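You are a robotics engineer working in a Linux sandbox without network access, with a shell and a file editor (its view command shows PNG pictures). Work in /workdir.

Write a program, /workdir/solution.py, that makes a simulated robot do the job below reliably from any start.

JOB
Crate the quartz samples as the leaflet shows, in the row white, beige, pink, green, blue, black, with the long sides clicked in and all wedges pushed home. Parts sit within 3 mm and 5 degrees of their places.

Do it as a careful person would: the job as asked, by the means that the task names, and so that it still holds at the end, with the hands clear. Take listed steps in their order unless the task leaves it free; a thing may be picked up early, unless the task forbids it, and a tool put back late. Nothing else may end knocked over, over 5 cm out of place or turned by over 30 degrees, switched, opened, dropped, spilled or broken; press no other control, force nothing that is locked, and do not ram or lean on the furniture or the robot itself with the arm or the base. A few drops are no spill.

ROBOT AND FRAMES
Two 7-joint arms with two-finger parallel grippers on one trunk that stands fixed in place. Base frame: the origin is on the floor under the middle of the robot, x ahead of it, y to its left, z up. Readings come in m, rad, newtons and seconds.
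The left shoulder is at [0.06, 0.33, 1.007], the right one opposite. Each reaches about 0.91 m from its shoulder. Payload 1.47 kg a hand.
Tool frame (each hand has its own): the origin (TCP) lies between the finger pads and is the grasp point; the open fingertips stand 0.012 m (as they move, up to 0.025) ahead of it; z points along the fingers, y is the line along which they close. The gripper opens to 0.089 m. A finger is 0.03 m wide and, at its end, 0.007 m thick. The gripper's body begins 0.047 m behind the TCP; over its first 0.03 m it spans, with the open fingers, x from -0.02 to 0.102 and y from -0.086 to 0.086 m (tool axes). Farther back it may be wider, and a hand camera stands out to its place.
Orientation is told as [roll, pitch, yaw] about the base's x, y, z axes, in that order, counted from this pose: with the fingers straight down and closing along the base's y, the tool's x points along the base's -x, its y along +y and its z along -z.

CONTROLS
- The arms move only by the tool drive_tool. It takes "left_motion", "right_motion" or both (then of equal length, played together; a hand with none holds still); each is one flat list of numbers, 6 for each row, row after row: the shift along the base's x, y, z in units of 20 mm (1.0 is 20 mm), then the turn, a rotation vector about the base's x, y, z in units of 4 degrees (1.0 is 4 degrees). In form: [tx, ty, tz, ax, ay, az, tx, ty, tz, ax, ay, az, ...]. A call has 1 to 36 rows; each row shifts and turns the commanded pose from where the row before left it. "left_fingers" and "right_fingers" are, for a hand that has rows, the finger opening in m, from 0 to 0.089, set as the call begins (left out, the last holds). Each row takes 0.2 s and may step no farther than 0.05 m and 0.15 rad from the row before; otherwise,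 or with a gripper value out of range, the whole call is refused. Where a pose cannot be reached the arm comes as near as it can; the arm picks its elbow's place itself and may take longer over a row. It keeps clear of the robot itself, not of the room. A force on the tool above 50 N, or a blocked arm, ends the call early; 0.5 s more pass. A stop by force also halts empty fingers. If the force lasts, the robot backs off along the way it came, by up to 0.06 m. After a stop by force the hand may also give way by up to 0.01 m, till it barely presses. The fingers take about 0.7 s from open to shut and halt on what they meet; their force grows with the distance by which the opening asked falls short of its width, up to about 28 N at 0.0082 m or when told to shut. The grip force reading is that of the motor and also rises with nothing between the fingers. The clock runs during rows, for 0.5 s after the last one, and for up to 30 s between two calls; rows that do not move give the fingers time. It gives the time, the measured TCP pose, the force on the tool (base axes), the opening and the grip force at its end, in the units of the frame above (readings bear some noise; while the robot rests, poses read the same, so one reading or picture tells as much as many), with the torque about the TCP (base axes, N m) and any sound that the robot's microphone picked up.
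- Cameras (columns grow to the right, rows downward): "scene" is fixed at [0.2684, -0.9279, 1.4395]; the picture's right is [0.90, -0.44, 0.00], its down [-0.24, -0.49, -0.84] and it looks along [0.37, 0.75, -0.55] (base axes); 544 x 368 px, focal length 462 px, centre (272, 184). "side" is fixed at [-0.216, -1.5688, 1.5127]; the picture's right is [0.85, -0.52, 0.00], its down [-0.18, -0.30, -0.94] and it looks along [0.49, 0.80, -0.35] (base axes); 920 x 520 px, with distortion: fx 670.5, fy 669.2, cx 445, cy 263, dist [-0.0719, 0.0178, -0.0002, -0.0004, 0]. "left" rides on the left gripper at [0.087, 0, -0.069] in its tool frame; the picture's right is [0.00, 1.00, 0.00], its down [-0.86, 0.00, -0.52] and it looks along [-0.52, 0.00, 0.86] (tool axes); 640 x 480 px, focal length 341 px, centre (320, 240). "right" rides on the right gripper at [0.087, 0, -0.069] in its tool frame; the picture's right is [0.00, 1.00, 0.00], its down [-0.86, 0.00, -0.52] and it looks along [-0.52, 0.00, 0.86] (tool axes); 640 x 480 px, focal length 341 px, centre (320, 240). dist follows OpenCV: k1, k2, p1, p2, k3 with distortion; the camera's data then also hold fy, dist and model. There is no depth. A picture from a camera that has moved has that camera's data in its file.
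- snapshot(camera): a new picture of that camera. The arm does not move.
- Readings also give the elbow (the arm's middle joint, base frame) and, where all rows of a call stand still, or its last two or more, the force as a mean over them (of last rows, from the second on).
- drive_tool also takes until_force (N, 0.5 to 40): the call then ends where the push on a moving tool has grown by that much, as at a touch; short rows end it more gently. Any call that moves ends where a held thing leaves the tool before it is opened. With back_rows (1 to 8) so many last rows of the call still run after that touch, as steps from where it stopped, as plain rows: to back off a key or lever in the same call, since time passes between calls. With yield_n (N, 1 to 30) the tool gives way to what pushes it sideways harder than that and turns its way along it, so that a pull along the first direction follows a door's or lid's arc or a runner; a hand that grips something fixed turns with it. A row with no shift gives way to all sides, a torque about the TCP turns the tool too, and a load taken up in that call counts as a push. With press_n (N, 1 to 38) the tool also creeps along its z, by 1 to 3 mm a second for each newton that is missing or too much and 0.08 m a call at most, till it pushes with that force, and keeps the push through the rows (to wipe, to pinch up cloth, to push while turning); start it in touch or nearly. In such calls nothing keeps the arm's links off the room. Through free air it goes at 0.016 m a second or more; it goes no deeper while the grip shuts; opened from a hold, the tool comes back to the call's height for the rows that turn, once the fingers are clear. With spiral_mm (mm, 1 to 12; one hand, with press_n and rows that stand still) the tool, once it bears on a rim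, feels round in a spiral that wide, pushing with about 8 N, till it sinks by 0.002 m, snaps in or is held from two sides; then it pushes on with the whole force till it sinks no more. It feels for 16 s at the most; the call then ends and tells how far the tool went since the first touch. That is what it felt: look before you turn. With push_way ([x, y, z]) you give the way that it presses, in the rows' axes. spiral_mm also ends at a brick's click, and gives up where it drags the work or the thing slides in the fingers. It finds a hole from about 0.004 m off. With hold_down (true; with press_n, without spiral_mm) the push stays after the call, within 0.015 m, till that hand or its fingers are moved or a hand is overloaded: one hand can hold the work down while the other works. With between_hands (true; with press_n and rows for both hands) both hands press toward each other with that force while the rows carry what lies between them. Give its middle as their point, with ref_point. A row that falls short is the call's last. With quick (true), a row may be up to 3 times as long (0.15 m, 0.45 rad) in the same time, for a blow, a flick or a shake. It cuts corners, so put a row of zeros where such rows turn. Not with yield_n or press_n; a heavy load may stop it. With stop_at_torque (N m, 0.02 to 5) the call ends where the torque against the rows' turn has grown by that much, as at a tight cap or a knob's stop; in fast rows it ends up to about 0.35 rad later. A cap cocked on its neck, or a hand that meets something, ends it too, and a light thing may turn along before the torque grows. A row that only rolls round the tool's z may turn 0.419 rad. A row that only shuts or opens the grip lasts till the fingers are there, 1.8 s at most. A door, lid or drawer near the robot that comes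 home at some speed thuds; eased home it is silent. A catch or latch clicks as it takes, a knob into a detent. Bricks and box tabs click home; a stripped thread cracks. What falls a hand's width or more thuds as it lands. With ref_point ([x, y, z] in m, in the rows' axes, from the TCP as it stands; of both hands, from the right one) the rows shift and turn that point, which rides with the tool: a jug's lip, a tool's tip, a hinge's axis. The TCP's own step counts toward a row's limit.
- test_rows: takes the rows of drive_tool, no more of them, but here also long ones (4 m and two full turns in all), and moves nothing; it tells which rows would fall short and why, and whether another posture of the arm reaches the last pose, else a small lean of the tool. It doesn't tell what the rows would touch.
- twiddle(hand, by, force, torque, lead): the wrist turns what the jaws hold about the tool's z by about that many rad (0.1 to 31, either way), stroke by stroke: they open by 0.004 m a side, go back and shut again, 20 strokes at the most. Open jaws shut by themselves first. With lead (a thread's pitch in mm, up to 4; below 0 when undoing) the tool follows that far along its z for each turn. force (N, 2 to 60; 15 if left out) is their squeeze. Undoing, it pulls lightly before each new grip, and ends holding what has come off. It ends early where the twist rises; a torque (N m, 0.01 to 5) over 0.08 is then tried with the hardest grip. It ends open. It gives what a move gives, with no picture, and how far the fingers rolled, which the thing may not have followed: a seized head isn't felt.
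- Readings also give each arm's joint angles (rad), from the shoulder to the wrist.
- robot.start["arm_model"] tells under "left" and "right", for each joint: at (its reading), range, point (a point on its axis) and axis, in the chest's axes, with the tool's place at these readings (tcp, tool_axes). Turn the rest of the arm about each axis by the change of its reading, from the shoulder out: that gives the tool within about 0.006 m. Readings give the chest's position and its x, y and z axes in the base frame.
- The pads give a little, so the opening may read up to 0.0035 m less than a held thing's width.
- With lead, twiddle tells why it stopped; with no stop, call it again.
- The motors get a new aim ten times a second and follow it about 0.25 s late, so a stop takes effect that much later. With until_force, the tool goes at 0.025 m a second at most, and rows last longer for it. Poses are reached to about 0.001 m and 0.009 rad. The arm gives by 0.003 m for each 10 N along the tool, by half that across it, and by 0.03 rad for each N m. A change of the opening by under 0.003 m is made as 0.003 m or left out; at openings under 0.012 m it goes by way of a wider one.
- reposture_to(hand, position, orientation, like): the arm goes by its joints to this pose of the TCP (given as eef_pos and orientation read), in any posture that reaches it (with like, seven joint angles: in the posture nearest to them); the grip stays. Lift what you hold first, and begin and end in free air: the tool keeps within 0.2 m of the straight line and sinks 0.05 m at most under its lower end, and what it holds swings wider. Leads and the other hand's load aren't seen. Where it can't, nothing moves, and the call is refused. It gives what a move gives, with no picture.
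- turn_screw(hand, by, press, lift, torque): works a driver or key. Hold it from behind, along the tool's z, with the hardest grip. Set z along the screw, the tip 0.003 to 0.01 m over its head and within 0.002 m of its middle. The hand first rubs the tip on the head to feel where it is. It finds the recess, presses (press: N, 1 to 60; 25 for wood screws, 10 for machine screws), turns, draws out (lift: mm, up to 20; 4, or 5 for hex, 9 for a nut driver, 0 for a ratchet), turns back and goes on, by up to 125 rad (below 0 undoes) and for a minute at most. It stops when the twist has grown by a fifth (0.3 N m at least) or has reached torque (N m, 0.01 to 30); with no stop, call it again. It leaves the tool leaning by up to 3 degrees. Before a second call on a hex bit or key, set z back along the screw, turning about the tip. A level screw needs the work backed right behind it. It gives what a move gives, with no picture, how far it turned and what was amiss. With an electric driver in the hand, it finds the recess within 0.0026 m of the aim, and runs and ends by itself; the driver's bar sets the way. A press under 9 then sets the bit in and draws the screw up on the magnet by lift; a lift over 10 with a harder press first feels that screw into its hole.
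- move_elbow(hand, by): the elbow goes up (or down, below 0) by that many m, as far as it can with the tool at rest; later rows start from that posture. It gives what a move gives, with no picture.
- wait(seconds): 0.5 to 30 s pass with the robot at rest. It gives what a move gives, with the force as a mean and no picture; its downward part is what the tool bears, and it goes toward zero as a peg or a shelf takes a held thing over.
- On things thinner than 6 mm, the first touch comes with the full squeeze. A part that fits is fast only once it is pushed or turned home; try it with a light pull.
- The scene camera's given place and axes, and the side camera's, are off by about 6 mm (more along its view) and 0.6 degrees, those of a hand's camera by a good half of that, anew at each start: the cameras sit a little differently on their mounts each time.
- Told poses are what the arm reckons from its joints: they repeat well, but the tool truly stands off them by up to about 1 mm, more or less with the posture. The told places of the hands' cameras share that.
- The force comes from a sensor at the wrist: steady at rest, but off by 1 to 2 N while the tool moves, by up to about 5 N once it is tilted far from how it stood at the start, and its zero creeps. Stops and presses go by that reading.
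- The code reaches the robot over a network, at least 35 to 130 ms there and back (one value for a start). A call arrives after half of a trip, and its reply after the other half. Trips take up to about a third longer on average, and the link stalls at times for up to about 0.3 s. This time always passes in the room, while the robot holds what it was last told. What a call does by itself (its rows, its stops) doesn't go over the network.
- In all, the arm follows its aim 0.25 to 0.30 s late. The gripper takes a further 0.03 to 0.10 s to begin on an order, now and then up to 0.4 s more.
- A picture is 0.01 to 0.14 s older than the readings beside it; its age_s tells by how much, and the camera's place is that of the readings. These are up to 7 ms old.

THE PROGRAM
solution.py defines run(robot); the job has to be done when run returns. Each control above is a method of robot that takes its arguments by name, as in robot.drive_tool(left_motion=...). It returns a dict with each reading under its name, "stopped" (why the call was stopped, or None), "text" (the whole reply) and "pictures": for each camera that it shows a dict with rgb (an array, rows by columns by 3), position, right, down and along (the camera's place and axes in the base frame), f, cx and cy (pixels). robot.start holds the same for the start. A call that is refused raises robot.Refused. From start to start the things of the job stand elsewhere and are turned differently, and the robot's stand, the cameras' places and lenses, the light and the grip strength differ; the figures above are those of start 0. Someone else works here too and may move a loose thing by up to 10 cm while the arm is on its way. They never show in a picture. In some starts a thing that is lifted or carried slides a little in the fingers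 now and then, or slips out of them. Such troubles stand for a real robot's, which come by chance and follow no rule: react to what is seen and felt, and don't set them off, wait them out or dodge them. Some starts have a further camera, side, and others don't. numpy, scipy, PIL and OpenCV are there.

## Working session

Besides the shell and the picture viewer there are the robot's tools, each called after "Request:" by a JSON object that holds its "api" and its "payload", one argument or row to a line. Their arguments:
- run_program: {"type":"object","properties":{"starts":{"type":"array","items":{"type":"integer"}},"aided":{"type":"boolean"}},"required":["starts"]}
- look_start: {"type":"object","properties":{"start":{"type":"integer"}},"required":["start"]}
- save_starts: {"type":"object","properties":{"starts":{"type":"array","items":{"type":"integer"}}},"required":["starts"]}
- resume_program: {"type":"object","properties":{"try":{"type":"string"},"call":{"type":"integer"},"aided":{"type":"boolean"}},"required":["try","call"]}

Start 0 reads:
clock: 0.0
left_eef_pos: [0.4445, 0.1275, 1.045]
left_orientation: [-0.002, 0.0, 0.0]
left_force: [0.0, 0.0, 0.0]
left_torque: [0.0, 0.0, 0.0]
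left_grip_width: 0.0889
left_grasp_force: 0.1
left_joint angles: [0.998, -0.171, -0.473, 1.981, -0.079, 1.314, -2.59]
left_elbow: [0.078, 0.346, 1.3041]
right_eef_pos: [0.3887, -0.251, 1.0992]
right_orientation: [0.0, -0.002, 0.0]
right_force: [0.0, 0.0, 0.0]
right_torque: [0.0, 0.0, 0.0]
right_grip_width: 0.0889
right_grasp_force: 0.1
right_joint angles: [1.321, -0.716, -0.714, 2.08, -0.447, 1.634, -2.429]
right_elbow: [0.0529, -0.4959, 1.2539]
chest position: [0.0001, 0.0, 1.0069]
chest axes: [[1.0, 0.0004, 0.0], [-0.0004, 1.0, 0.0], [0.0, 0.0, 1.0]]
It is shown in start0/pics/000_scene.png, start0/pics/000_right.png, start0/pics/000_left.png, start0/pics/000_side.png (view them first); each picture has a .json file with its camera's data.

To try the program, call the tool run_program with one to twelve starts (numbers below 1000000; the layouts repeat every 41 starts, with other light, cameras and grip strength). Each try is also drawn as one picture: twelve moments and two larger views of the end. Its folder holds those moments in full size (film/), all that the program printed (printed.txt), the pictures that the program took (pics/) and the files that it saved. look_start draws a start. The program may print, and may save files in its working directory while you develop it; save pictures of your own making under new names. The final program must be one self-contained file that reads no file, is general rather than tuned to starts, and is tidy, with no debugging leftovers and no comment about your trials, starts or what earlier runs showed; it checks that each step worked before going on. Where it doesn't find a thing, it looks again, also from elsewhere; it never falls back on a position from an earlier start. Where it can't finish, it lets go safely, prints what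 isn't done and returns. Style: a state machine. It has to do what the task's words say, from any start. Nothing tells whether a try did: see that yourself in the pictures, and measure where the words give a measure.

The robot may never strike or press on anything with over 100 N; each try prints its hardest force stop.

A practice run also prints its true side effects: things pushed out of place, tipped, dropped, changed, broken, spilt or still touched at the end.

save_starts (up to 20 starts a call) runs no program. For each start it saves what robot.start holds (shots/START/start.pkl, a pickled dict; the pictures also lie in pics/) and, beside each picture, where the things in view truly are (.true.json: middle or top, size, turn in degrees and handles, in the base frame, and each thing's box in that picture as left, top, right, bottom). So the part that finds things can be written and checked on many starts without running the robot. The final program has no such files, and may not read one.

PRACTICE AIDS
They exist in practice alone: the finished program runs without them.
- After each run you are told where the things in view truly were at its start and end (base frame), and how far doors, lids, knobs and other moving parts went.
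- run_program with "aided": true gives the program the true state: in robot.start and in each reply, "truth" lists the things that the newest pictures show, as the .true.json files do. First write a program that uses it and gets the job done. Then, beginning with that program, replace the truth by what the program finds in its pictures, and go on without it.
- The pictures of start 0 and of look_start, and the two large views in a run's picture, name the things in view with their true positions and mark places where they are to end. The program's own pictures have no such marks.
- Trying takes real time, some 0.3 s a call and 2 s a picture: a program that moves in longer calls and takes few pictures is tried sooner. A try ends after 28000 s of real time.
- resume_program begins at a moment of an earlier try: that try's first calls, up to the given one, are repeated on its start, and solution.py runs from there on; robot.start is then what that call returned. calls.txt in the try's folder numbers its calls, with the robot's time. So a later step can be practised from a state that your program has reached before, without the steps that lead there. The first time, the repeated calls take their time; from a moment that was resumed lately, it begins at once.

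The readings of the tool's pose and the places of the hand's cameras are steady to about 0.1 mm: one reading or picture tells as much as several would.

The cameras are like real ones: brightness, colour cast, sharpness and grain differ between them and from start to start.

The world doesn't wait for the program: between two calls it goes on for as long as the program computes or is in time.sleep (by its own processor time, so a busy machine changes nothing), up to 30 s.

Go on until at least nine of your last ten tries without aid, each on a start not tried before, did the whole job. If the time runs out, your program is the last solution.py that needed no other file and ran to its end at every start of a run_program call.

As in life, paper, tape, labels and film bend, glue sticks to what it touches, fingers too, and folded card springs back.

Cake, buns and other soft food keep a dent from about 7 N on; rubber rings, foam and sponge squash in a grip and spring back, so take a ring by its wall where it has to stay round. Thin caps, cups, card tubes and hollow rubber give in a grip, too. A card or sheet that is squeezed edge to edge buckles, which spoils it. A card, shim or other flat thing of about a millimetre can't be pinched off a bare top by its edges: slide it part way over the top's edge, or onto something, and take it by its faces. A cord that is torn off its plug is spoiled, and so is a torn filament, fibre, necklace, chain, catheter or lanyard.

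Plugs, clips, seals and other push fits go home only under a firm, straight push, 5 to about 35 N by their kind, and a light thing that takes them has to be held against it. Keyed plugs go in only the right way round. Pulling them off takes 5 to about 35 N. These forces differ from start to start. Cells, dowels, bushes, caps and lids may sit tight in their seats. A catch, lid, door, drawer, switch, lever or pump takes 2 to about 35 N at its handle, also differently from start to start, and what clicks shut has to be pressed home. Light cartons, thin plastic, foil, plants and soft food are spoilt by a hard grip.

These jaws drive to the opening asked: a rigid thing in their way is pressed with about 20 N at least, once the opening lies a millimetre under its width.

```bash
cd /workdir; ls -laR . | head -50; cat start0/pics/*.json; nproc; free -g; python3 -V
```

```text
.:
total 16
drwxr-xr-x  4 agent agent 4096 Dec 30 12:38 .
drwxr-xr-x 22 root  root  4096 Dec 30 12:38 ..
drwxr-xr-x  2 agent agent 4096 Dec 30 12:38 pics
drwxr-xr-x  3 agent agent 4096 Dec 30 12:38 start0

./pics:
total 8
drwxr-xr-x 2 agent agent 4096 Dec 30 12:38 .
drwxr-xr-x 4 agent agent 4096 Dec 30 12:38 ..

./start0:
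total 12
drwxr-xr-x 3 agent agent 4096 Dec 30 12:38 .
drwxr-xr-x 4 agent agent 4096 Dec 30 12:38 ..
drwxr-xr-x 2 agent agent 4096 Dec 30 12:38 pics

./start0/pics:
total 1904
drwxr-xr-x 2 agent agent   4096 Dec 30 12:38 .
drwxr-xr-x 3 agent agent   4096 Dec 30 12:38 ..
-rw-r--r-- 1 agent agent    191 Jan  1  1970 000_left.json
-rw-r--r-- 1 agent agent 385851 Jan  1  1970 000_left.png
-rw-r--r-- 1 agent agent    192 Jan  1  1970 000_right.json
-rw-r--r-- 1 agent agent 447668 Jan  1  1970 000_right.png
-rw-r--r-- 1 agent agent    199 Jan  1  1970 000_scene.json
-rw-r--r-- 1 agent agent 345586 Jan  1  1970 000_scene.png
-rw-r--r-- 1 agent agent    279 Jan  1  1970 000_side.json
-rw-r--r-- 1 agent agent 734127 Jan  1  1970 000_side.png
{"position": [0.357, 0.1262, 1.1147], "right": [-0.0013, 1.0, -0.0008], "down": [0.8555, 0.0015, 0.5177], "along": [0.5177, 0.0, -0.8555], "f": 340.6, "cx": 320.0, "cy": 240.0, "age_s": 0.14}{"position": [0.3024, -0.2523, 1.1684], "right": [-0.0007, 1.0, -0.0004], "down": [0.854, 0.0008, 0.5201], "along": [0.5201, 0.0, -0.854], "f": 340.6, "cx": 320.0, "cy": 240.0, "age_s": 0.135}{"position": [0.2684, -0.9279, 1.4395], "right": [0.8957, -0.4447, 0.0], "down": [-0.2444, -0.4923, -0.8354], "along": [0.3715, 0.7482, -0.5497], "f": 462.1, "cx": 272.0, "cy": 184.0, "age_s": 0.112}{"position": [-0.216, -1.5688, 1.5127], "right": [0.8513, -0.5246, 0.0], "down": [-0.1837, -0.2981, -0.9367], "along": [0.4914, 0.7974, -0.3502], "f": 670.5, "cx": 445.0, "cy": 263.0, "fy": 669.2, "dist": [-0.0719, 0.0178, -0.0002, -0.0004, 0], "model": "radial", "age_s": 0.113}2
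               total        used        free      shared  buff/cache   available
Mem:               3           0           3           0           0           3
Swap:              0           0           0
Python 3.13.15
```

View /workdir/start0/pics/000_scene.png

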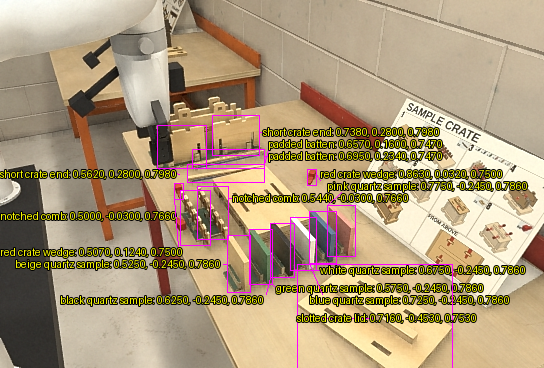

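View /workdir/start0/pics/000_right.png

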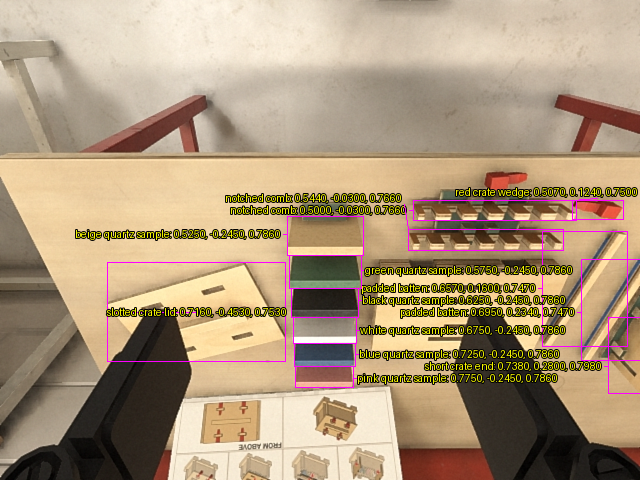

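View /workdir/start0/pics/000_left.png

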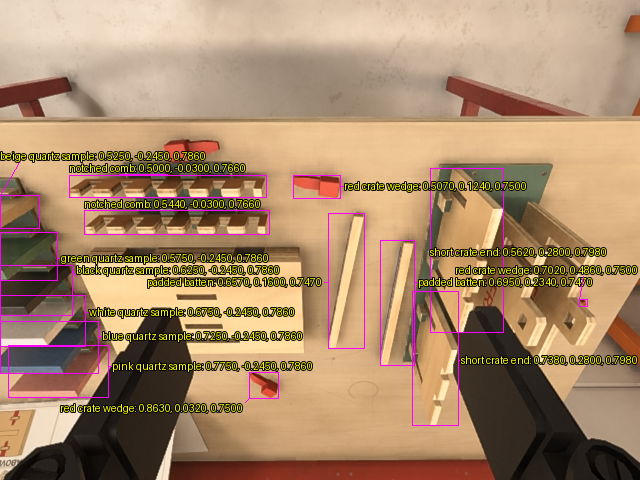

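View /workdir/start0/pics/000_side.png

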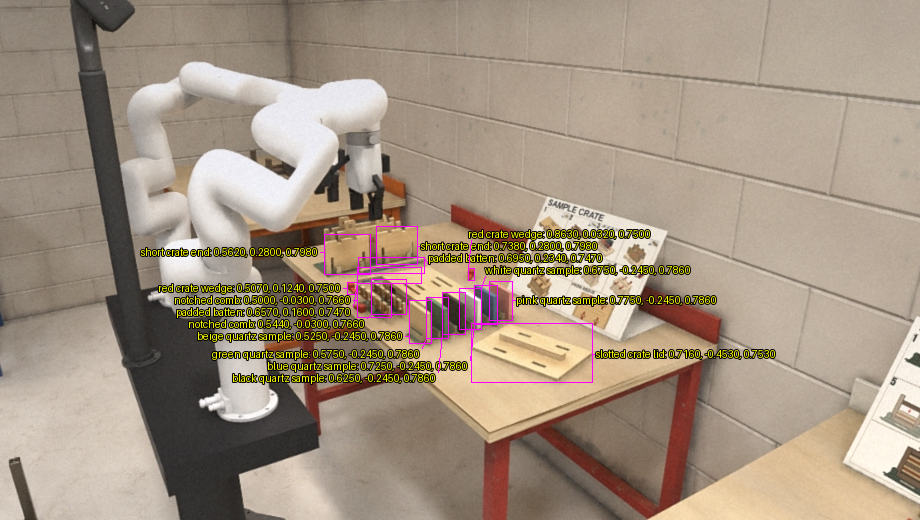

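Request:
{"api": "save_starts", "payload": {
  "starts": [0,1,2,3,4,5,6,7,8,9,10,11,12,13,14,15,16,17,18,19]
}}

```text
shots/0: start.pkl, pics/000_scene.true.json, pics/000_right.true.json, pics/000_left.true.json, pics/000_side.true.json
shots/1: start.pkl, pics/000_scene.true.json, pics/000_right.true.json, pics/000_left.true.json, pics/000_side.true.json
shots/2: start.pkl, pics/000_scene.true.json, pics/000_right.true.json, pics/000_left.true.json, pics/000_side.true.json
shots/3: start.pkl, pics/000_scene.true.json, pics/000_right.true.json, pics/000_left.true.json, pics/000_side.true.json
shots/4: start.pkl, pics/000_scene.true.json, pics/000_right.true.json, pics/000_left.true.json, pics/000_side.true.json
shots/5: start.pkl, pics/000_scene.true.json, pics/000_right.true.json, pics/000_left.true.json, pics/000_side.true.json
shots/6: start.pkl, pics/000_scene.true.json, pics/000_right.true.json, pics/000_left.true.json, pics/000_side.true.json
shots/7: start.pkl, pics/000_scene.true.json, pics/000_right.true.json, pics/000_left.true.json, pics/000_side.true.json
shots/8: start.pkl, pics/000_scene.true.json, pics/000_right.true.json, pics/000_left.true.json, pics/000_side.true.json
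shots/9: start.pkl, pics/000_scene.true.json, pics/000_right.true.json, pics/000_left.true.json, pics/000_side.true.json
shots/10: start.pkl, pics/000_scene.true.json, pics/000_right.true.json, pics/000_left.true.json, pics/000_side.true.json
shots/11: start.pkl, pics/000_scene.true.json, pics/000_right.true.json, pics/000_left.true.json, pics/000_side.true.json
shots/12: start.pkl, pics/000_scene.true.json, pics/000_right.true.json, pics/000_left.true.json, pics/000_side.true.json
shots/13: start.pkl, pics/000_scene.true.json, pics/000_right.true.json, pics/000_left.true.json, pics/000_side.true.json
shots/14: start.pkl, pics/000_scene.true.json, pics/000_right.true.json, pics/000_left.true.json, pics/000_side.true.json
shots/15: start.pkl, pics/000_scene.true.json, pics/000_right.true.json, pics/000_left.true.json, pics/000_side.true.json
shots/16: start.pkl, pics/000_scene.true.json, pics/000_right.true.json, pics/000_left.true.json, pics/000_side.true.json
shots/17: start.pkl, pics/000_scene.true.json, pics/000_right.true.json, pics/000_left.true.json, pics/000_side.true.json
shots/18: start.pkl, pics/000_scene.true.json, pics/000_right.true.json, pics/000_left.true.json, pics/000_side.true.json
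shots/19: start.pkl, pics/000_scene.true.json, pics/000_right.true.json, pics/000_left.true.json, pics/000_side.true.json
```

Request:
{"api": "save_starts", "payload": {
  "starts": [20,21,22,23,24,25,26,27,28,29,30,31,32,33,34,35,36,37,38,39]
}}

```text
shots/20: start.pkl, pics/000_scene.true.json, pics/000_right.true.json, pics/000_left.true.json, pics/000_side.true.json
shots/21: start.pkl, pics/000_scene.true.json, pics/000_right.true.json, pics/000_left.true.json, pics/000_side.true.json
shots/22: start.pkl, pics/000_scene.true.json, pics/000_right.true.json, pics/000_left.true.json, pics/000_side.true.json
shots/23: start.pkl, pics/000_scene.true.json, pics/000_right.true.json, pics/000_left.true.json, pics/000_side.true.json
shots/24: start.pkl, pics/000_scene.true.json, pics/000_right.true.json, pics/000_left.true.json, pics/000_side.true.json
shots/25: start.pkl, pics/000_scene.true.json, pics/000_right.true.json, pics/000_left.true.json, pics/000_side.true.json
shots/26: start.pkl, pics/000_scene.true.json, pics/000_right.true.json, pics/000_left.true.json, pics/000_side.true.json
shots/27: start.pkl, pics/000_scene.true.json, pics/000_right.true.json, pics/000_left.true.json, pics/000_side.true.json
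shots/28: start.pkl, pics/000_scene.true.json, pics/000_right.true.json, pics/000_left.true.json, pics/000_side.true.json
shots/29: start.pkl, pics/000_scene.true.json, pics/000_right.true.json, pics/000_left.true.json, pics/000_side.true.json
shots/30: start.pkl, pics/000_scene.true.json, pics/000_right.true.json, pics/000_left.true.json, pics/000_side.true.json
shots/31: start.pkl, pics/000_scene.true.json, pics/000_right.true.json, pics/000_left.true.json, pics/000_side.true.json
shots/32: start.pkl, pics/000_scene.true.json, pics/000_right.true.json, pics/000_left.true.json, pics/000_side.true.json
shots/33: start.pkl, pics/000_scene.true.json, pics/000_right.true.json, pics/000_left.true.json, pics/000_side.true.json
shots/34: start.pkl, pics/000_scene.true.json, pics/000_right.true.json, pics/000_left.true.json, pics/000_side.true.json
shots/35: start.pkl, pics/000_scene.true.json, pics/000_right.true.json, pics/000_left.true.json, pics/000_side.true.json
shots/36: start.pkl, pics/000_scene.true.json, pics/000_right.true.json, pics/000_left.true.json, pics/000_side.true.json
shots/37: start.pkl, pics/000_scene.true.json, pics/000_right.true.json, pics/000_left.true.json, pics/000_side.true.json
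shots/38: start.pkl, pics/000_scene.true.json, pics/000_right.true.json, pics/000_left.true.json, pics/000_side.true.json
shots/39: start.pkl, pics/000_scene.true.json, pics/000_right.true.json, pics/000_left.true.json, pics/000_side.true.json
```

```bash
cd /workdir; ls -R shots/0; for c in scene right left side; do echo $c; cat shots/0/pics/000_$c.true.json; echo; done; python3 -c "
import pickle
d=pickle.load(open('shots/0/start.pkl','rb'))
for k,v in d.items():
    if k=='pictures':
        for c in v: print(c,{a:(b if a!='rgb' else b.shape) for a,b in v[c].items()})
    else: print(k,v)
"; pip list 2>/dev/null
```

```text
shots/0:
pics
start.pkl

shots/0/pics:
000_left.json
000_left.png
000_left.true.json
000_right.json
000_right.png
000_right.true.json
000_scene.json
000_scene.png
000_scene.true.json
000_side.json
000_side.png
000_side.true.json
scene
{"time_s": 0.0, "things": [{"name": "notched comb", "centre": [0.5, -0.03, 0.766], "size": [0.196, 0.009, 0.041], "yaw": -90.0, "tilt": 0, "foot_top_z": [0.746, 0.787], "box": [180, 190, 210, 245]}, {"name": "short crate end", "centre": [0.562, 0.28, 0.798], "size": [0.148, 0.009, 0.104], "yaw": 0.0, "tilt": 0, "foot_top_z": [0.746, 0.85], "box": [157, 125, 206, 168]}, {"name": "padded batten", "centre": [0.695, 0.234, 0.747], "size": [0.226, 0.012, 0.015], "yaw": -2.0, "tilt": 0, "foot_top_z": [0.74, 0.755], "box": [192, 149, 264, 168]}, {"name": "notched comb", "centre": [0.544, -0.03, 0.766], "size": [0.196, 0.009, 0.041], "yaw": -90.0, "tilt": 0, "foot_top_z": [0.746, 0.787], "box": [197, 186, 228, 239]}, {"name": "short crate end", "centre": [0.738, 0.28, 0.798], "size": [0.148, 0.009, 0.104], "yaw": 0.0, "tilt": 0, "foot_top_z": [0.746, 0.85], "box": [212, 115, 259, 155]}, {"name": "padded batten", "centre": [0.657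, 0.16, 0.747], "size": [0.226, 0.012, 0.015], "yaw": -7.0, "tilt": 0, "foot_top_z": [0.74, 0.755], "box": [187, 164, 264, 182]}, {"name": "white quartz sample", "centre": [0.675, -0.245, 0.786], "size": [0.09, 0.012, 0.08], "yaw": -90.0, "tilt": 0, "foot_top_z": [0.746, 0.826], "box": [290, 217, 316, 270]}, {"name": "beige quartz sample", "centre": [0.525, -0.245, 0.786], "size": [0.09, 0.012, 0.08], "yaw": -90.0, "tilt": 0, "foot_top_z": [0.746, 0.826], "box": [227, 235, 250, 292]}, {"name": "pink quartz sample", "centre": [0.775, -0.245, 0.786], "size": [0.09, 0.012, 0.08], "yaw": -90.0, "tilt": 0, "foot_top_z": [0.746, 0.826], "box": [327, 205, 355, 256]}, {"name": "green quartz sample", "centre": [0.575, -0.245, 0.786], "size": [0.09, 0.012, 0.08], "yaw": -90.0, "tilt": 0, "foot_top_z": [0.746, 0.826], "box": [249, 229, 272, 284]}, {"name": "blue quartz sample", "centre": [0.725, -0.245, 0.786], "size": [0.09, 0.012, 0.08], "yaw": -90.0, "tilt": 0, "foot_top_z": [0.746, 0.826], "box": [309, 211, 336, 263]}, {"name": "black quartz sample", "centre": [0.625, -0.245, 0.786], "size": [0.09, 0.012, 0.08], "yaw": -90.0, "tilt": 0, "foot_top_z": [0.746, 0.826], "box": [270, 223, 294, 277]}, {"name": "slotted crate lid", "centre": [0.716, -0.453, 0.753], "size": [0.244, 0.164, 0.027], "yaw": 109.0, "tilt": 0, "foot_top_z": [0.74, 0.767], "box": [297, 264, 452, 368]}, {"name": "red crate wedge", "centre": [0.863, 0.032, 0.75], "size": [0.018, 0.052, 0.02], "yaw": 137.0, "tilt": 0, "foot_top_z": [0.74, 0.76], "box": [307, 169, 316, 185]}, {"name": "red crate wedge", "centre": [0.507, 0.124, 0.75], "size": [0.018, 0.052, 0.02], "yaw": 173.0, "tilt": 0, "foot_top_z": [0.74, 0.76], "box": [174, 183, 183, 199]}, {"name": "red crate wedge", "centre": [0.702, 0.486, 0.75], "size":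 [0.018, 0.052, 0.02], "yaw": 31.0, "tilt": 0, "foot_top_z": [0.74, 0.76]}]}
right
{"time_s": 0.0, "things": [{"name": "notched comb", "centre": [0.5, -0.03, 0.766], "size": [0.196, 0.009, 0.041], "yaw": -90.0, "tilt": 0, "foot_top_z": [0.746, 0.787], "box": [413, 200, 576, 220]}, {"name": "short crate end", "centre": [0.562, 0.28, 0.798], "size": [0.148, 0.009, 0.104], "yaw": 0.0, "tilt": 0, "foot_top_z": [0.746, 0.85]}, {"name": "padded batten", "centre": [0.695, 0.234, 0.747], "size": [0.226, 0.012, 0.015], "yaw": -2.0, "tilt": 0, "foot_top_z": [0.74, 0.755], "box": [581, 259, 640, 360]}, {"name": "notched comb", "centre": [0.544, -0.03, 0.766], "size": [0.196, 0.009, 0.041], "yaw": -90.0, "tilt": 0, "foot_top_z": [0.746, 0.787], "box": [408, 229, 563, 250]}, {"name": "short crate end", "centre": [0.738, 0.28, 0.798], "size": [0.148, 0.009, 0.104], "yaw": 0.0, "tilt": 0, "foot_top_z": [0.746, 0.85], "box": [608, 317, 640, 393]}, {"name": "padded batten", "centre": [0.657, 0.16, 0.747], "size": [0.226, 0.012, 0.015], "yaw": -7.0, "tilt": 0, "foot_top_z": [0.74, 0.755], "box": [542, 231, 627, 346]}, {"name": "white quartz sample", "centre": [0.675, -0.245, 0.786], "size": [0.09, 0.012, 0.08], "yaw": -90.0, "tilt": 0, "foot_top_z": [0.746, 0.826], "box": [293, 317, 356, 343]}, {"name": "beige quartz sample", "centre": [0.525, -0.245, 0.786], "size": [0.09, 0.012, 0.08], "yaw": -90.0, "tilt": 0, "foot_top_z": [0.746, 0.826], "box": [287, 216, 363, 255]}, {"name": "pink quartz sample", "centre": [0.775, -0.245, 0.786], "size": [0.09, 0.012, 0.08], "yaw": -90.0, "tilt": 0, "foot_top_z": [0.746, 0.826], "box": [295, 366, 353, 387]}, {"name": "green quartz sample", "centre": [0.575, -0.245, 0.786], "size": [0.09, 0.012, 0.08], "yaw": -90.0, "tilt": 0, "foot_top_z": [0.746, 0.826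], "box": [289, 255, 361, 288]}, {"name": "blue quartz sample", "centre": [0.725, -0.245, 0.786], "size": [0.09, 0.012, 0.08], "yaw": -90.0, "tilt": 0, "foot_top_z": [0.746, 0.826], "box": [294, 343, 355, 366]}, {"name": "black quartz sample", "centre": [0.625, -0.245, 0.786], "size": [0.09, 0.012, 0.08], "yaw": -90.0, "tilt": 0, "foot_top_z": [0.746, 0.826], "box": [291, 288, 358, 317]}, {"name": "slotted crate lid", "centre": [0.716, -0.453, 0.753], "size": [0.244, 0.164, 0.027], "yaw": 109.0, "tilt": 0, "foot_top_z": [0.74, 0.767], "box": [107, 262, 285, 361]}, {"name": "red crate wedge", "centre": [0.863, 0.032, 0.75], "size": [0.018, 0.052, 0.02], "yaw": 137.0, "tilt": 0, "foot_top_z": [0.74, 0.76]}, {"name": "red crate wedge", "centre": [0.507, 0.124, 0.75], "size": [0.018, 0.052, 0.02], "yaw": 173.0, "tilt": 0, "foot_top_z": [0.74, 0.76], "box": [572, 200, 623, 219]}, {"name": "red crate wedge", "centre": [0.702, 0.486, 0.75], "size": [0.018, 0.052, 0.02], "yaw": 31.0, "tilt": 0, "foot_top_z": [0.74, 0.76]}]}
left
{"time_s": 0.0, "things": [{"name": "notched comb", "centre": [0.5, -0.03, 0.766], "size": [0.196, 0.009, 0.041], "yaw": -90.0, "tilt": 0, "foot_top_z": [0.746, 0.787], "box": [69, 175, 266, 197]}, {"name": "short crate end", "centre": [0.562, 0.28, 0.798], "size": [0.148, 0.009, 0.104], "yaw": 0.0, "tilt": 0, "foot_top_z": [0.746, 0.85], "box": [430, 168, 503, 332]}, {"name": "padded batten", "centre": [0.695, 0.234, 0.747], "size": [0.226, 0.012, 0.015], "yaw": -2.0, "tilt": 0, "foot_top_z": [0.74, 0.755], "box": [380, 240, 414, 365]}, {"name": "notched comb", "centre": [0.544, -0.03, 0.766], "size": [0.196, 0.009, 0.041], "yaw": -90.0, "tilt": 0, "foot_top_z": [0.746, 0.787], "box": [84, 210, 269, 234]}, {"name": "short crate end", "centre": [0.738, 0.28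, 0.798], "size": [0.148, 0.009, 0.104], "yaw": 0.0, "tilt": 0, "foot_top_z": [0.746, 0.85], "box": [412, 291, 458, 425]}, {"name": "padded batten", "centre": [0.657, 0.16, 0.747], "size": [0.226, 0.012, 0.015], "yaw": -7.0, "tilt": 0, "foot_top_z": [0.74, 0.755], "box": [328, 213, 364, 348]}, {"name": "white quartz sample", "centre": [0.675, -0.245, 0.786], "size": [0.09, 0.012, 0.08], "yaw": -90.0, "tilt": 0, "foot_top_z": [0.746, 0.826], "box": [0, 295, 85, 346]}, {"name": "beige quartz sample", "centre": [0.525, -0.245, 0.786], "size": [0.09, 0.012, 0.08], "yaw": -90.0, "tilt": 0, "foot_top_z": [0.746, 0.826], "box": [0, 195, 39, 228]}, {"name": "pink quartz sample", "centre": [0.775, -0.245, 0.786], "size": [0.09, 0.012, 0.08], "yaw": -90.0, "tilt": 0, "foot_top_z": [0.746, 0.826], "box": [8, 345, 108, 397]}, {"name": "green quartz sample", "centre": [0.575, -0.245, 0.786], "size": [0.09, 0.012, 0.08], "yaw": -90.0, "tilt": 0, "foot_top_z": [0.746, 0.826], "box": [0, 232, 57, 280]}, {"name": "blue quartz sample", "centre": [0.725, -0.245, 0.786], "size": [0.09, 0.012, 0.08], "yaw": -90.0, "tilt": 0, "foot_top_z": [0.746, 0.826], "box": [0, 321, 98, 373]}, {"name": "black quartz sample", "centre": [0.625, -0.245, 0.786], "size": [0.09, 0.012, 0.08], "yaw": -90.0, "tilt": 0, "foot_top_z": [0.746, 0.826], "box": [0, 265, 72, 315]}, {"name": "slotted crate lid", "centre": [0.716, -0.453, 0.753], "size": [0.244, 0.164, 0.027], "yaw": 109.0, "tilt": 0, "foot_top_z": [0.74, 0.767]}, {"name": "red crate wedge", "centre": [0.863, 0.032, 0.75], "size": [0.018, 0.052, 0.02], "yaw": 137.0, "tilt": 0, "foot_top_z": [0.74, 0.76], "box": [249, 372, 278, 398]}, {"name": "red crate wedge", "centre": [0.507, 0.124, 0.75], "size": [0.018, 0.052, 0.02], "yaw": 173.0, "tilt": 0, "foot_top_z":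 [0.74, 0.76], "box": [293, 175, 340, 198]}, {"name": "red crate wedge", "centre": [0.702, 0.486, 0.75], "size": [0.018, 0.052, 0.02], "yaw": 31.0, "tilt": 0, "foot_top_z": [0.74, 0.76], "box": [579, 299, 587, 306]}]}
side
{"time_s": 0.0, "things": [{"name": "notched comb", "centre": [0.5, -0.03, 0.766], "size": [0.196, 0.009, 0.041], "yaw": -90.0, "tilt": 0, "foot_top_z": [0.746, 0.787], "box": [357, 283, 391, 317]}, {"name": "short crate end", "centre": [0.562, 0.28, 0.798], "size": [0.148, 0.009, 0.104], "yaw": 0.0, "tilt": 0, "foot_top_z": [0.746, 0.85], "box": [324, 234, 370, 274]}, {"name": "padded batten", "centre": [0.695, 0.234, 0.747], "size": [0.226, 0.012, 0.015], "yaw": -2.0, "tilt": 0, "foot_top_z": [0.74, 0.755], "box": [358, 257, 424, 273]}, {"name": "notched comb", "centre": [0.544, -0.03, 0.766], "size": [0.196, 0.009, 0.041], "yaw": -90.0, "tilt": 0, "foot_top_z": [0.746, 0.787], "box": [371, 279, 406, 314]}, {"name": "short crate end", "centre": [0.738, 0.28, 0.798], "size": [0.148, 0.009, 0.104], "yaw": 0.0, "tilt": 0, "foot_top_z": [0.746, 0.85], "box": [376, 226, 417, 264]}, {"name": "padded batten", "centre": [0.657, 0.16, 0.747], "size": [0.226, 0.012, 0.015], "yaw": -7.0, "tilt": 0, "foot_top_z": [0.74, 0.755], "box": [357, 267, 421, 283]}, {"name": "white quartz sample", "centre": [0.675, -0.245, 0.786], "size": [0.09, 0.012, 0.08], "yaw": -90.0, "tilt": 0, "foot_top_z": [0.746, 0.826], "box": [459, 288, 481, 329]}, {"name": "beige quartz sample", "centre": [0.525, -0.245, 0.786], "size": [0.09, 0.012, 0.08], "yaw": -90.0, "tilt": 0, "foot_top_z": [0.746, 0.826], "box": [409, 300, 431, 343]}, {"name": "pink quartz sample", "centre": [0.775, -0.245, 0.786], "size": [0.09, 0.012, 0.08], "yaw": -90.0, "tilt": 0, "foot_top_z": [0.746, 0.826], "box":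 [489, 281, 512, 320]}, {"name": "green quartz sample", "centre": [0.575, -0.245, 0.786], "size": [0.09, 0.012, 0.08], "yaw": -90.0, "tilt": 0, "foot_top_z": [0.746, 0.826], "box": [426, 297, 448, 338]}, {"name": "blue quartz sample", "centre": [0.725, -0.245, 0.786], "size": [0.09, 0.012, 0.08], "yaw": -90.0, "tilt": 0, "foot_top_z": [0.746, 0.826], "box": [474, 285, 497, 324]}, {"name": "black quartz sample", "centre": [0.625, -0.245, 0.786], "size": [0.09, 0.012, 0.08], "yaw": -90.0, "tilt": 0, "foot_top_z": [0.746, 0.826], "box": [442, 292, 465, 334]}, {"name": "slotted crate lid", "centre": [0.716, -0.453, 0.753], "size": [0.244, 0.164, 0.027], "yaw": 109.0, "tilt": 0, "foot_top_z": [0.74, 0.767], "box": [471, 323, 592, 382]}, {"name": "red crate wedge", "centre": [0.863, 0.032, 0.75], "size": [0.018, 0.052, 0.02], "yaw": 137.0, "tilt": 0, "foot_top_z": [0.74, 0.76], "box": [468, 268, 474, 280]}, {"name": "red crate wedge", "centre": [0.507, 0.124, 0.75], "size": [0.018, 0.052, 0.02], "yaw": 173.0, "tilt": 0, "foot_top_z": [0.74, 0.76], "box": [347, 282, 357, 294]}, {"name": "red crate wedge", "centre": [0.702, 0.486, 0.75], "size": [0.018, 0.052, 0.02], "yaw": 31.0, "tilt": 0, "foot_top_z": [0.74, 0.76]}]}
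stopped None
text clock: 0.0
left_eef_pos: [0.4445, 0.1275, 1.045]
left_orientation: [-0.002, 0.0, 0.0]
left_force: [0.0, 0.0, 0.0]
left_torque: [0.0, 0.0, 0.0]
left_grip_width: 0.0889
left_grasp_force: 0.1
left_joint angles: [0.998, -0.171, -0.473, 1.981, -0.079, 1.314, -2.59]
left_elbow: [0.078, 0.346, 1.3041]
right_eef_pos: [0.3887, -0.251, 1.0992]
right_orientation: [0.0, -0.002, 0.0]
right_force: [0.0, 0.0, 0.0]
right_torque: [0.0, 0.0, 0.0]
right_grip_width: 0.0889
right_grasp_force: 0.1
right_joint angles: [1.321, -0.716, -0.714, 2.08, -0.447, 1.634, -2.429]
right_elbow: [0.0529, -0.4959, 1.2539]
chest position: [0.0001, 0.0, 1.0069]
chest axes: [[1.0, 0.0004, 0.0], [-0.0004, 1.0, 0.0], [0.0, 0.0, 1.0]]
clock 0.0
left_eef_pos [0.4445, 0.1275, 1.045]
left_orientation [-0.002, 0.0, 0.0]
left_force [0.0, 0.0, 0.0]
left_torque [0.0, 0.0, 0.0]
left_grip_width 0.0889
left_grasp_force 0.1
left_joint angles [0.998, -0.171, -0.473, 1.981, -0.079, 1.314, -2.59]
left_elbow [0.078, 0.346, 1.3041]
right_eef_pos [0.3887, -0.251, 1.0992]
right_orientation [0.0, -0.002, 0.0]
right_force [0.0, 0.0, 0.0]
right_torque [0.0, 0.0, 0.0]
right_grip_width 0.0889
right_grasp_force 0.1
right_joint angles [1.321, -0.716, -0.714, 2.08, -0.447, 1.634, -2.429]
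right_elbow [0.0529, -0.4959, 1.2539]
chest position [0.0001, 0.0, 1.0069]
chest axes [[1.0, 0.0004, 0.0], [-0.0004, 1.0, 0.0], [0.0, 0.0, 1.0]]
scene {'position': array([ 0.2684, -0.9279,  1.4395]), 'right': array([ 0.8957, -0.4447,  0.    ]), 'down': array([-0.2444, -0.4923, -0.8354]), 'along': array([ 0.3715,  0.7482, -0.5497]), 'f': 462.1, 'cx': 272.0, 'cy': 184.0, 'age_s': 0.112, 'rgb': (368, 544, 3)}
right {'position': array([ 0.3024, -0.2523,  1.1684]), 'right': array([-7.e-04,  1.e+00, -4.e-04]), 'down': array([8.540e-01, 8.000e-04, 5.201e-01]), 'along': array([ 0.5201,  0.    , -0.854 ]), 'f': 340.6, 'cx': 320.0, 'cy': 240.0, 'age_s': 0.135, 'rgb': (480, 640, 3)}
left {'position': array([0.357 , 0.1262, 1.1147]), 'right': array([-1.3e-03,  1.0e+00, -8.0e-04]), 'down': array([0.8555, 0.0015, 0.5177]), 'along': array([ 0.5177,  0.    , -0.8555]), 'f': 340.6, 'cx': 320.0, 'cy': 240.0, 'age_s': 0.14, 'rgb': (480, 640, 3)}
side {'position': array([-0.216 , -1.5688,  1.5127]), 'right': array([ 0.8513, -0.5246,  0.    ]), 'down': array([-0.1837, -0.2981, -0.9367]), 'along': array([ 0.4914,  0.7974, -0.3502]), 'f': 670.5, 'cx': 445.0, 'cy': 263.0, 'fy': 669.2, 'dist': array([-0.0719,  0.0178, -0.0002, -0.0004,  0.    ]), 'model': 'radial', 'age_s': 0.113, 'rgb': (520, 920, 3)}
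arm_model {'left': {'at': [0.99833, -0.17139, -0.47211, 1.98043, -0.07906, 1.31476, -2.58937], 'range': [[-3.05433, 3.05433], [-2.02458, 2.05949], [-3.05433, 3.05433], [-0.05236, 3.15905], [-3.05433, 3.05433], [-1.65806, 3.10669], [-3.05433, 3.05433]], 'point': [[0.06, 0.33, 0.0], [0.06, 0.33, 0.0], [0.0329, 0.372, 0.2887], [0.078, 0.3462, 0.2967], [0.3799, 0.1674, 0.2847], [0.3799, 0.1674, 0.2847], [0.4446, 0.1274, 0.1877]], 'axis': [[0.0, 0.0, -1.0], [0.8405, 0.5418, 0.0], [0.0924, -0.1433, -0.9854], [0.5058, 0.8592, -0.0776], [-0.8236, 0.5076, 0.2531], [0.5245, 0.8514, -0.0011], [0.0005, 0.0009, 1.0]], 'slides': [False, False, False, False, False, False, False], 'tcp': [0.4445, 0.1273, 0.0379], 'tool_axes': [[-1.0, -0.0001, 0.0005], [-0.0001, 1.0, -0.0009], [-0.0005, -0.0009, -1.0]]}, 'right': {'at': [1.32104, -0.71541, -0.71436, 2.08043, -0.44698, 1.63345, -2.4302], 'range': [[-3.05433, 3.05433], [-2.02458, 2.05949], [-3.05433, 3.05433], [-0.05236, 3.15905], [-3.05433, 3.05433], [-1.65806, 3.10669], [-3.05433, 3.05433]], 'point': [[0.06, -0.33, 0.0], [0.06, -0.33, 0.0], [0.0125, -0.5162, 0.2212], [0.0532, -0.4957, 0.2472], [0.3306, -0.301, 0.339], [0.3306, -0.301, 0.339], [0.3885, -0.2514, 0.2421]], 'axis': [[0.0, 0.0, 1.0], [-0.969, 0.2472, 0.0], [-0.1622, -0.6356, 0.7548], [-0.6098, 0.666, 0.4297], [0.7563, 0.651, 0.0643], [-0.6523, 0.758, -0.0019], [0.0025, -0.0003, -1.0]], 'slides': [False, False, False, False, False, False, False], 'tcp': [0.3888, -0.2515, 0.0923], 'tool_axes': [[-1.0, 0.0007, -0.0025], [0.0007, 1.0, -0.0003], [0.0025, -0.0003, -1.0]]}}
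```

```bash
cd /workdir; mkdir -p tools view; cat > tools/mont.py <<'E'
import sys,cv2,numpy as np
def mont(files,cols,out,scale=1.0,labels=None):
    ims=[cv2.imread(f) if isinstance(f,str) else f for f in files]
    h=max(i.shape[0] for i in ims); w=max(i.shape[1] for i in ims)
    rows=(len(ims)+cols-1)//cols
    M=np.zeros((rows*h,cols*w,3),np.uint8)
    for k,i in enumerate(ims):
        i=i.copy()
        if labels: cv2.putText(i,str(labels[k]),(5,25),cv2.FONT_HERSHEY_SIMPLEX,0.8,(0,255,255),2)
        M[(k//cols)*h:(k//cols)*h+i.shape[0],(k%cols)*w:(k%cols)*w+i.shape[1]]=i
    if scale!=1: M=cv2.resize(M,None,fx=scale,fy=scale,interpolation=cv2.INTER_AREA if scale<1 else cv2.INTER_CUBIC)
    cv2.imwrite(out,M)
if __name__=='__main__':
    mont(sys.argv[4:],int(sys.argv[2]),sys.argv[1],float(sys.argv[3]),[f.split('/')[-1][:-4] for f in sys.argv[4:]])
E
python3 -c "
import sys; sys.path.insert(0,'tools')
from mont import mont
mont([f'shots/{i}/pics/000_scene.png' for i in range(12)],3,'view/m.png',1.0,list(range(12)))
"
python3 - <<'E'
import json,glob,pickle
for s in range(40):
    th={}
    for f in glob.glob(f'/workdir/shots/{s}/pics/*.true.json'):
        for t in json.load(open(f))['things']:
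            th[(t['name'],tuple(t['centre']))]=t
    d=pickle.load(open(f'/workdir/shots/{s}/start.pkl','rb'))
    print(s, list(d['pictures']), d['left_eef_pos'], d['right_eef_pos'], d['chest position'], len(th))
    if s<4:
      for k in sorted(th): print('   ',k,th[k]['size'],th[k]['yaw'],th[k]['tilt'])
E
```

```text
0 ['scene', 'right', 'left', 'side'] [0.4445, 0.1275, 1.045] [0.3887, -0.251, 1.0992] [0.0001, 0.0, 1.0069] 16
    ('beige quartz sample', (0.525, -0.245, 0.786)) [0.09, 0.012, 0.08] -90.0 0
    ('black quartz sample', (0.625, -0.245, 0.786)) [0.09, 0.012, 0.08] -90.0 0
    ('blue quartz sample', (0.725, -0.245, 0.786)) [0.09, 0.012, 0.08] -90.0 0
    ('green quartz sample', (0.575, -0.245, 0.786)) [0.09, 0.012, 0.08] -90.0 0
    ('notched comb', (0.5, -0.03, 0.766)) [0.196, 0.009, 0.041] -90.0 0
    ('notched comb', (0.544, -0.03, 0.766)) [0.196, 0.009, 0.041] -90.0 0
    ('padded batten', (0.657, 0.16, 0.747)) [0.226, 0.012, 0.015] -7.0 0
    ('padded batten', (0.695, 0.234, 0.747)) [0.226, 0.012, 0.015] -2.0 0
    ('pink quartz sample', (0.775, -0.245, 0.786)) [0.09, 0.012, 0.08] -90.0 0
    ('red crate wedge', (0.507, 0.124, 0.75)) [0.018, 0.052, 0.02] 173.0 0
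    ('red crate wedge', (0.702, 0.486, 0.75)) [0.018, 0.052, 0.02] 31.0 0
    ('red crate wedge', (0.863, 0.032, 0.75)) [0.018, 0.052, 0.02] 137.0 0
    ('short crate end', (0.562, 0.28, 0.798)) [0.148, 0.009, 0.104] 0.0 0
    ('short crate end', (0.738, 0.28, 0.798)) [0.148, 0.009, 0.104] 0.0 0
    ('slotted crate lid', (0.716, -0.453, 0.753)) [0.244, 0.164, 0.027] 109.0 0
    ('white quartz sample', (0.675, -0.245, 0.786)) [0.09, 0.012, 0.08] -90.0 0
1 ['scene', 'right', 'left', 'side'] [0.4353, 0.1565, 1.0703] [0.4273, -0.1777, 1.0806] [0.0001, 0.0001, 1.0068] 16
    ('beige quartz sample', (0.475, -0.195, 0.786)) [0.09, 0.012, 0.08] -90.0 0
    ('black quartz sample', (0.575, -0.195, 0.786)) [0.09, 0.012, 0.08] -90.0 0
    ('blue quartz sample', (0.675, -0.195, 0.786)) [0.09, 0.012, 0.08] -90.0 0
    ('green quartz sample', (0.525, -0.195, 0.786)) [0.09, 0.012, 0.08] -90.0 0
    ('notched comb', (0.45, 0.02, 0.766)) [0.196, 0.009, 0.041] -90.0 0
    ('notched comb', (0.494, 0.02, 0.766)) [0.196, 0.009, 0.041] -90.0 0
    ('padded batten', (0.65, 0.51, 0.747)) [0.226, 0.012, 0.015] 164.0 0
    ('padded batten', (0.787, 0.181, 0.747)) [0.226, 0.012, 0.015] 67.0 0
    ('pink quartz sample', (0.725, -0.195, 0.786)) [0.09, 0.012, 0.08] -90.0 0
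    ('red crate wedge', (0.41, -0.037, 0.75)) [0.018, 0.052, 0.02] 178.0 0
    ('red crate wedge', (0.502, 0.205, 0.75)) [0.018, 0.052, 0.02] -8.0 0
    ('red crate wedge', (0.657, 0.229, 0.75)) [0.018, 0.052, 0.02] 60.0 0
    ('short crate end', (0.512, 0.33, 0.798)) [0.148, 0.009, 0.104] 0.0 0
    ('short crate end', (0.688, 0.33, 0.798)) [0.148, 0.009, 0.104] 0.0 0
    ('slotted crate lid', (0.613, -0.396, 0.753)) [0.244, 0.164, 0.027] -177.0 0
    ('white quartz sample', (0.625, -0.195, 0.786)) [0.09, 0.012, 0.08] -90.0 0
2 ['scene', 'right', 'left', 'side'] [0.4423, 0.1347, 0.9901] [0.4108, -0.2135, 1.0517] [0.0, 0.0001, 1.0069] 16
    ('beige quartz sample', (0.425, -0.245, 0.786)) [0.09, 0.012, 0.08] -90.0 0
    ('black quartz sample', (0.525, -0.245, 0.786)) [0.09, 0.012, 0.08] -90.0 0
    ('blue quartz sample', (0.625, -0.245, 0.786)) [0.09, 0.012, 0.08] -90.0 0
    ('green quartz sample', (0.475, -0.245, 0.786)) [0.09, 0.012, 0.08] -90.0 0
    ('notched comb', (0.4, -0.03, 0.766)) [0.196, 0.009, 0.041] -90.0 0
    ('notched comb', (0.444, -0.03, 0.766)) [0.196, 0.009, 0.041] -90.0 0
    ('padded batten', (0.634, 0.219, 0.747)) [0.226, 0.012, 0.015] 5.0 0
    ('padded batten', (0.694, 0.163, 0.747)) [0.226, 0.012, 0.015] 0.0 0
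    ('pink quartz sample', (0.675, -0.245, 0.786)) [0.09, 0.012, 0.08] -90.0 0
    ('red crate wedge', (0.443, 0.176, 0.75)) [0.018, 0.052, 0.02] -148.0 0
    ('red crate wedge', (0.699, -0.089, 0.75)) [0.018, 0.052, 0.02] 16.0 0
    ('red crate wedge', (0.705, 0.017, 0.75)) [0.018, 0.052, 0.02] -67.0 0
    ('short crate end', (0.462, 0.28, 0.798)) [0.148, 0.009, 0.104] 0.0 0
    ('short crate end', (0.638, 0.28, 0.798)) [0.148, 0.009, 0.104] 0.0 0
    ('slotted crate lid', (0.559, -0.466, 0.753)) [0.244, 0.164, 0.027] 65.0 0
    ('white quartz sample', (0.575, -0.245, 0.786)) [0.09, 0.012, 0.08] -90.0 0
3 ['scene', 'right', 'left', 'side'] [0.4458, 0.1262, 1.0011] [0.4098, -0.2156, 1.0361] [0.0001, -0.0001, 1.007] 16
    ('beige quartz sample', (0.475, -0.195, 0.786)) [0.09, 0.012, 0.08] -90.0 0
    ('black quartz sample', (0.575, -0.195, 0.786)) [0.09, 0.012, 0.08] -90.0 0
    ('blue quartz sample', (0.675, -0.195, 0.786)) [0.09, 0.012, 0.08] -90.0 0
    ('green quartz sample', (0.525, -0.195, 0.786)) [0.09, 0.012, 0.08] -90.0 0
    ('notched comb', (0.45, 0.02, 0.766)) [0.196, 0.009, 0.041] -90.0 0
    ('notched comb', (0.494, 0.02, 0.766)) [0.196, 0.009, 0.041] -90.0 0
    ('padded batten', (0.644, 0.23, 0.747)) [0.226, 0.012, 0.015] -25.0 0
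    ('padded batten', (0.787, 0.077, 0.747)) [0.226, 0.012, 0.015] -88.0 0
    ('pink quartz sample', (0.725, -0.195, 0.786)) [0.09, 0.012, 0.08] -90.0 0
    ('red crate wedge', (0.417, -0.043, 0.75)) [0.018, 0.052, 0.02] -9.0 0
    ('red crate wedge', (0.494, 0.165, 0.75)) [0.018, 0.052, 0.02] 14.0 0
    ('red crate wedge', (0.725, 0.499, 0.75)) [0.018, 0.052, 0.02] -68.0 0
    ('short crate end', (0.512, 0.33, 0.798)) [0.148, 0.009, 0.104] 0.0 0
    ('short crate end', (0.688, 0.33, 0.798)) [0.148, 0.009, 0.104] 0.0 0
    ('slotted crate lid', (0.597, -0.437, 0.753)) [0.244, 0.164, 0.027] 137.0 0
    ('white quartz sample', (0.625, -0.195, 0.786)) [0.09, 0.012, 0.08] -90.0 0
4 ['scene', 'right', 'left', 'side'] [0.4758, 0.242, 1.0129] [0.4298, -0.1717, 1.0221] [-0.0001, 0.0, 1.0073] 16
5 ['scene', 'right', 'left', 'side'] [0.4096, 0.217, 1.0615] [0.4396, -0.1455, 1.0585] [0.0001, -0.0001, 1.007] 16
6 ['scene', 'right', 'left', 'side'] [0.4585, 0.2371, 1.0133] [0.3767, -0.1062, 1.0622] [0.0001, -0.0001, 1.0068] 16
7 ['scene', 'right', 'left', 'side'] [0.4369, 0.1522, 1.0361] [0.3957, -0.239, 1.0581] [0.0, 0.0001, 1.007] 16
8 ['scene', 'right', 'left', 'side'] [0.4452, 0.1257, 0.9974] [0.4157, -0.2035, 1.0176] [-0.0001, -0.0, 1.0069] 16
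9 ['scene', 'right', 'left', 'side'] [0.4543, 0.0895, 1.0463] [0.434, -0.2808, 1.0032] [0.0001, -0.0001, 1.0071] 16
10 ['scene', 'right', 'left', 'side'] [0.4247, 0.1835, 1.0542] [0.422, -0.19, 1.0688] [-0.0001, -0.0, 1.0071] 16
11 ['scene', 'right', 'left', 'side'] [0.3505, 0.1752, 1.0988] [0.4377, -0.1522, 1.0538] [0.0, 0.0, 1.0069] 16
12 ['scene', 'right', 'left', 'side'] [0.3853, 0.07, 1.0762] [0.3703, -0.2778, 1.0746] [0.0002, 0.0, 1.0069] 16
13 ['scene', 'right', 'left', 'side'] [0.3593, 0.1572, 1.0975] [0.4553, -0.2288, 1.0062] [0.0003, -0.0002, 1.0072] 16
14 ['scene', 'right', 'left', 'side'] [0.3892, 0.0453, 1.0568] [0.3717, -0.2756, 1.077] [0.0, -0.0001, 1.0069] 16
15 ['scene', 'right', 'left', 'side'] [0.4734, 0.2476, 0.9966] [0.4139, -0.2056, 1.0603] [-0.0, -0.0, 1.0068] 16
16 ['scene', 'right', 'left', 'side'] [0.4855, 0.0915, 1.0861] [0.3769, -0.2691, 1.0987] [-0.0, -0.0001, 1.0069] 16
17 ['scene', 'right', 'left', 'side'] [0.4497, 0.1084, 1.0157] [0.4233, -0.3776, 1.0327] [0.0, -0.0, 1.0069] 16
18 ['scene', 'right', 'left', 'side'] [0.4396, 0.1445, 0.9954] [0.4159, -0.2032, 1.0894] [-0.0002, 0.0, 1.007] 16
19 ['scene', 'right', 'left', 'side'] [0.4459, 0.1249, 1.0344] [0.4438, -0.3439, 1.0218] [0.0002, -0.0, 1.0071] 16
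20 ['scene', 'right', 'left', 'side'] [0.3523, 0.1709, 1.0987] [0.43, -0.1716, 1.0589] [-0.0001, 0.0002, 1.0069] 16
21 ['scene', 'right', 'left', 'side'] [0.4516, 0.1024, 1.0548] [0.469, -0.314, 1.0388] [0.0001, 0.0001, 1.0071] 16
22 ['scene', 'right', 'left', 'side'] [0.4379, 0.1504, 1.0561] [0.4444, -0.2313, 1.0045] [-0.0, -0.0001, 1.007] 16
23 ['scene', 'right', 'left', 'side'] [0.3836, 0.0782, 1.0957] [0.4143, -0.2061, 1.0558] [-0.0, -0.0002, 1.0071] 16
24 ['scene', 'right', 'left', 'side'] [0.4553, 0.0824, 1.0336] [0.478, -0.3541, 1.0558] [-0.0001, 0.0001, 1.0069] 16
25 ['scene', 'right', 'left', 'side'] [0.4399, 0.1435, 0.9978] [0.3976, -0.2365, 1.0625] [-0.0001, -0.0001, 1.007] 16
26 ['scene', 'right', 'left', 'side'] [0.3769, 0.1062, 1.0849] [0.451, -0.2891, 1.0127] [-0.0, -0.0001, 1.007] 16
27 ['scene', 'right', 'left', 'side'] [0.4443, 0.1293, 0.9904] [0.4039, -0.2256, 1.0662] [0.0001, 0.0001, 1.0069] 16
28 ['scene', 'right', 'left', 'side'] [0.3785, 0.1016, 1.0774] [0.4008, -0.232, 1.0779] [-0.0, 0.0, 1.007] 16
29 ['scene', 'right', 'left', 'side'] [0.4538, 0.0896, 1.0214] [0.3727, -0.2746, 1.0965] [-0.0001, 0.0002, 1.007] 16
30 ['scene', 'right', 'left', 'side'] [0.3798, 0.0987, 1.0889] [0.4034, -0.2266, 1.0452] [-0.0001, -0.0, 1.0071] 16
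31 ['scene', 'right', 'left', 'side'] [0.3881, 0.0507, 1.0817] [0.3553, -0.2957, 1.0952] [0.0001, 0.0001, 1.0068] 16
32 ['scene', 'right', 'left', 'side'] [0.3678, 0.1343, 1.091] [0.5016, -0.3188, 1.0389] [-0.0001, 0.0001, 1.007] 16
33 ['scene', 'right', 'left', 'side'] [0.3902, 0.0299, 1.0866] [0.4714, -0.3685, 1.0442] [-0.0001, -0.0001, 1.007] 16
34 ['scene', 'right', 'left', 'side'] [0.4006, 0.2302, 1.0806] [0.4682, -0.2037, 0.9917] [0.0, -0.0, 1.0071] 16
35 ['scene', 'right', 'left', 'side'] [0.3893, 0.0442, 1.0992] [0.4103, -0.3423, 1.0326] [-0.0001, -0.0001, 1.007] 16
36 ['scene', 'right', 'left', 'side'] [0.4562, 0.0788, 1.0223] [0.3903, -0.2482, 1.0874] [-0.0001, 0.0002, 1.0071] 16
37 ['scene', 'right', 'left', 'side'] [0.4089, 0.2162, 1.0994] [0.4335, -0.1629, 1.0475] [0.0001, -0.0001, 1.007] 16
38 ['scene', 'right', 'left', 'side'] [0.4538, 0.0919, 1.0437] [0.4198, -0.3302, 1.0564] [-0.0002, -0.0001, 1.007] 16
39 ['scene', 'right', 'left', 'side'] [0.4921, 0.1024, 1.0308] [0.3912, -0.2489, 1.0549] [0.0, 0.0001, 1.0071] 16
```

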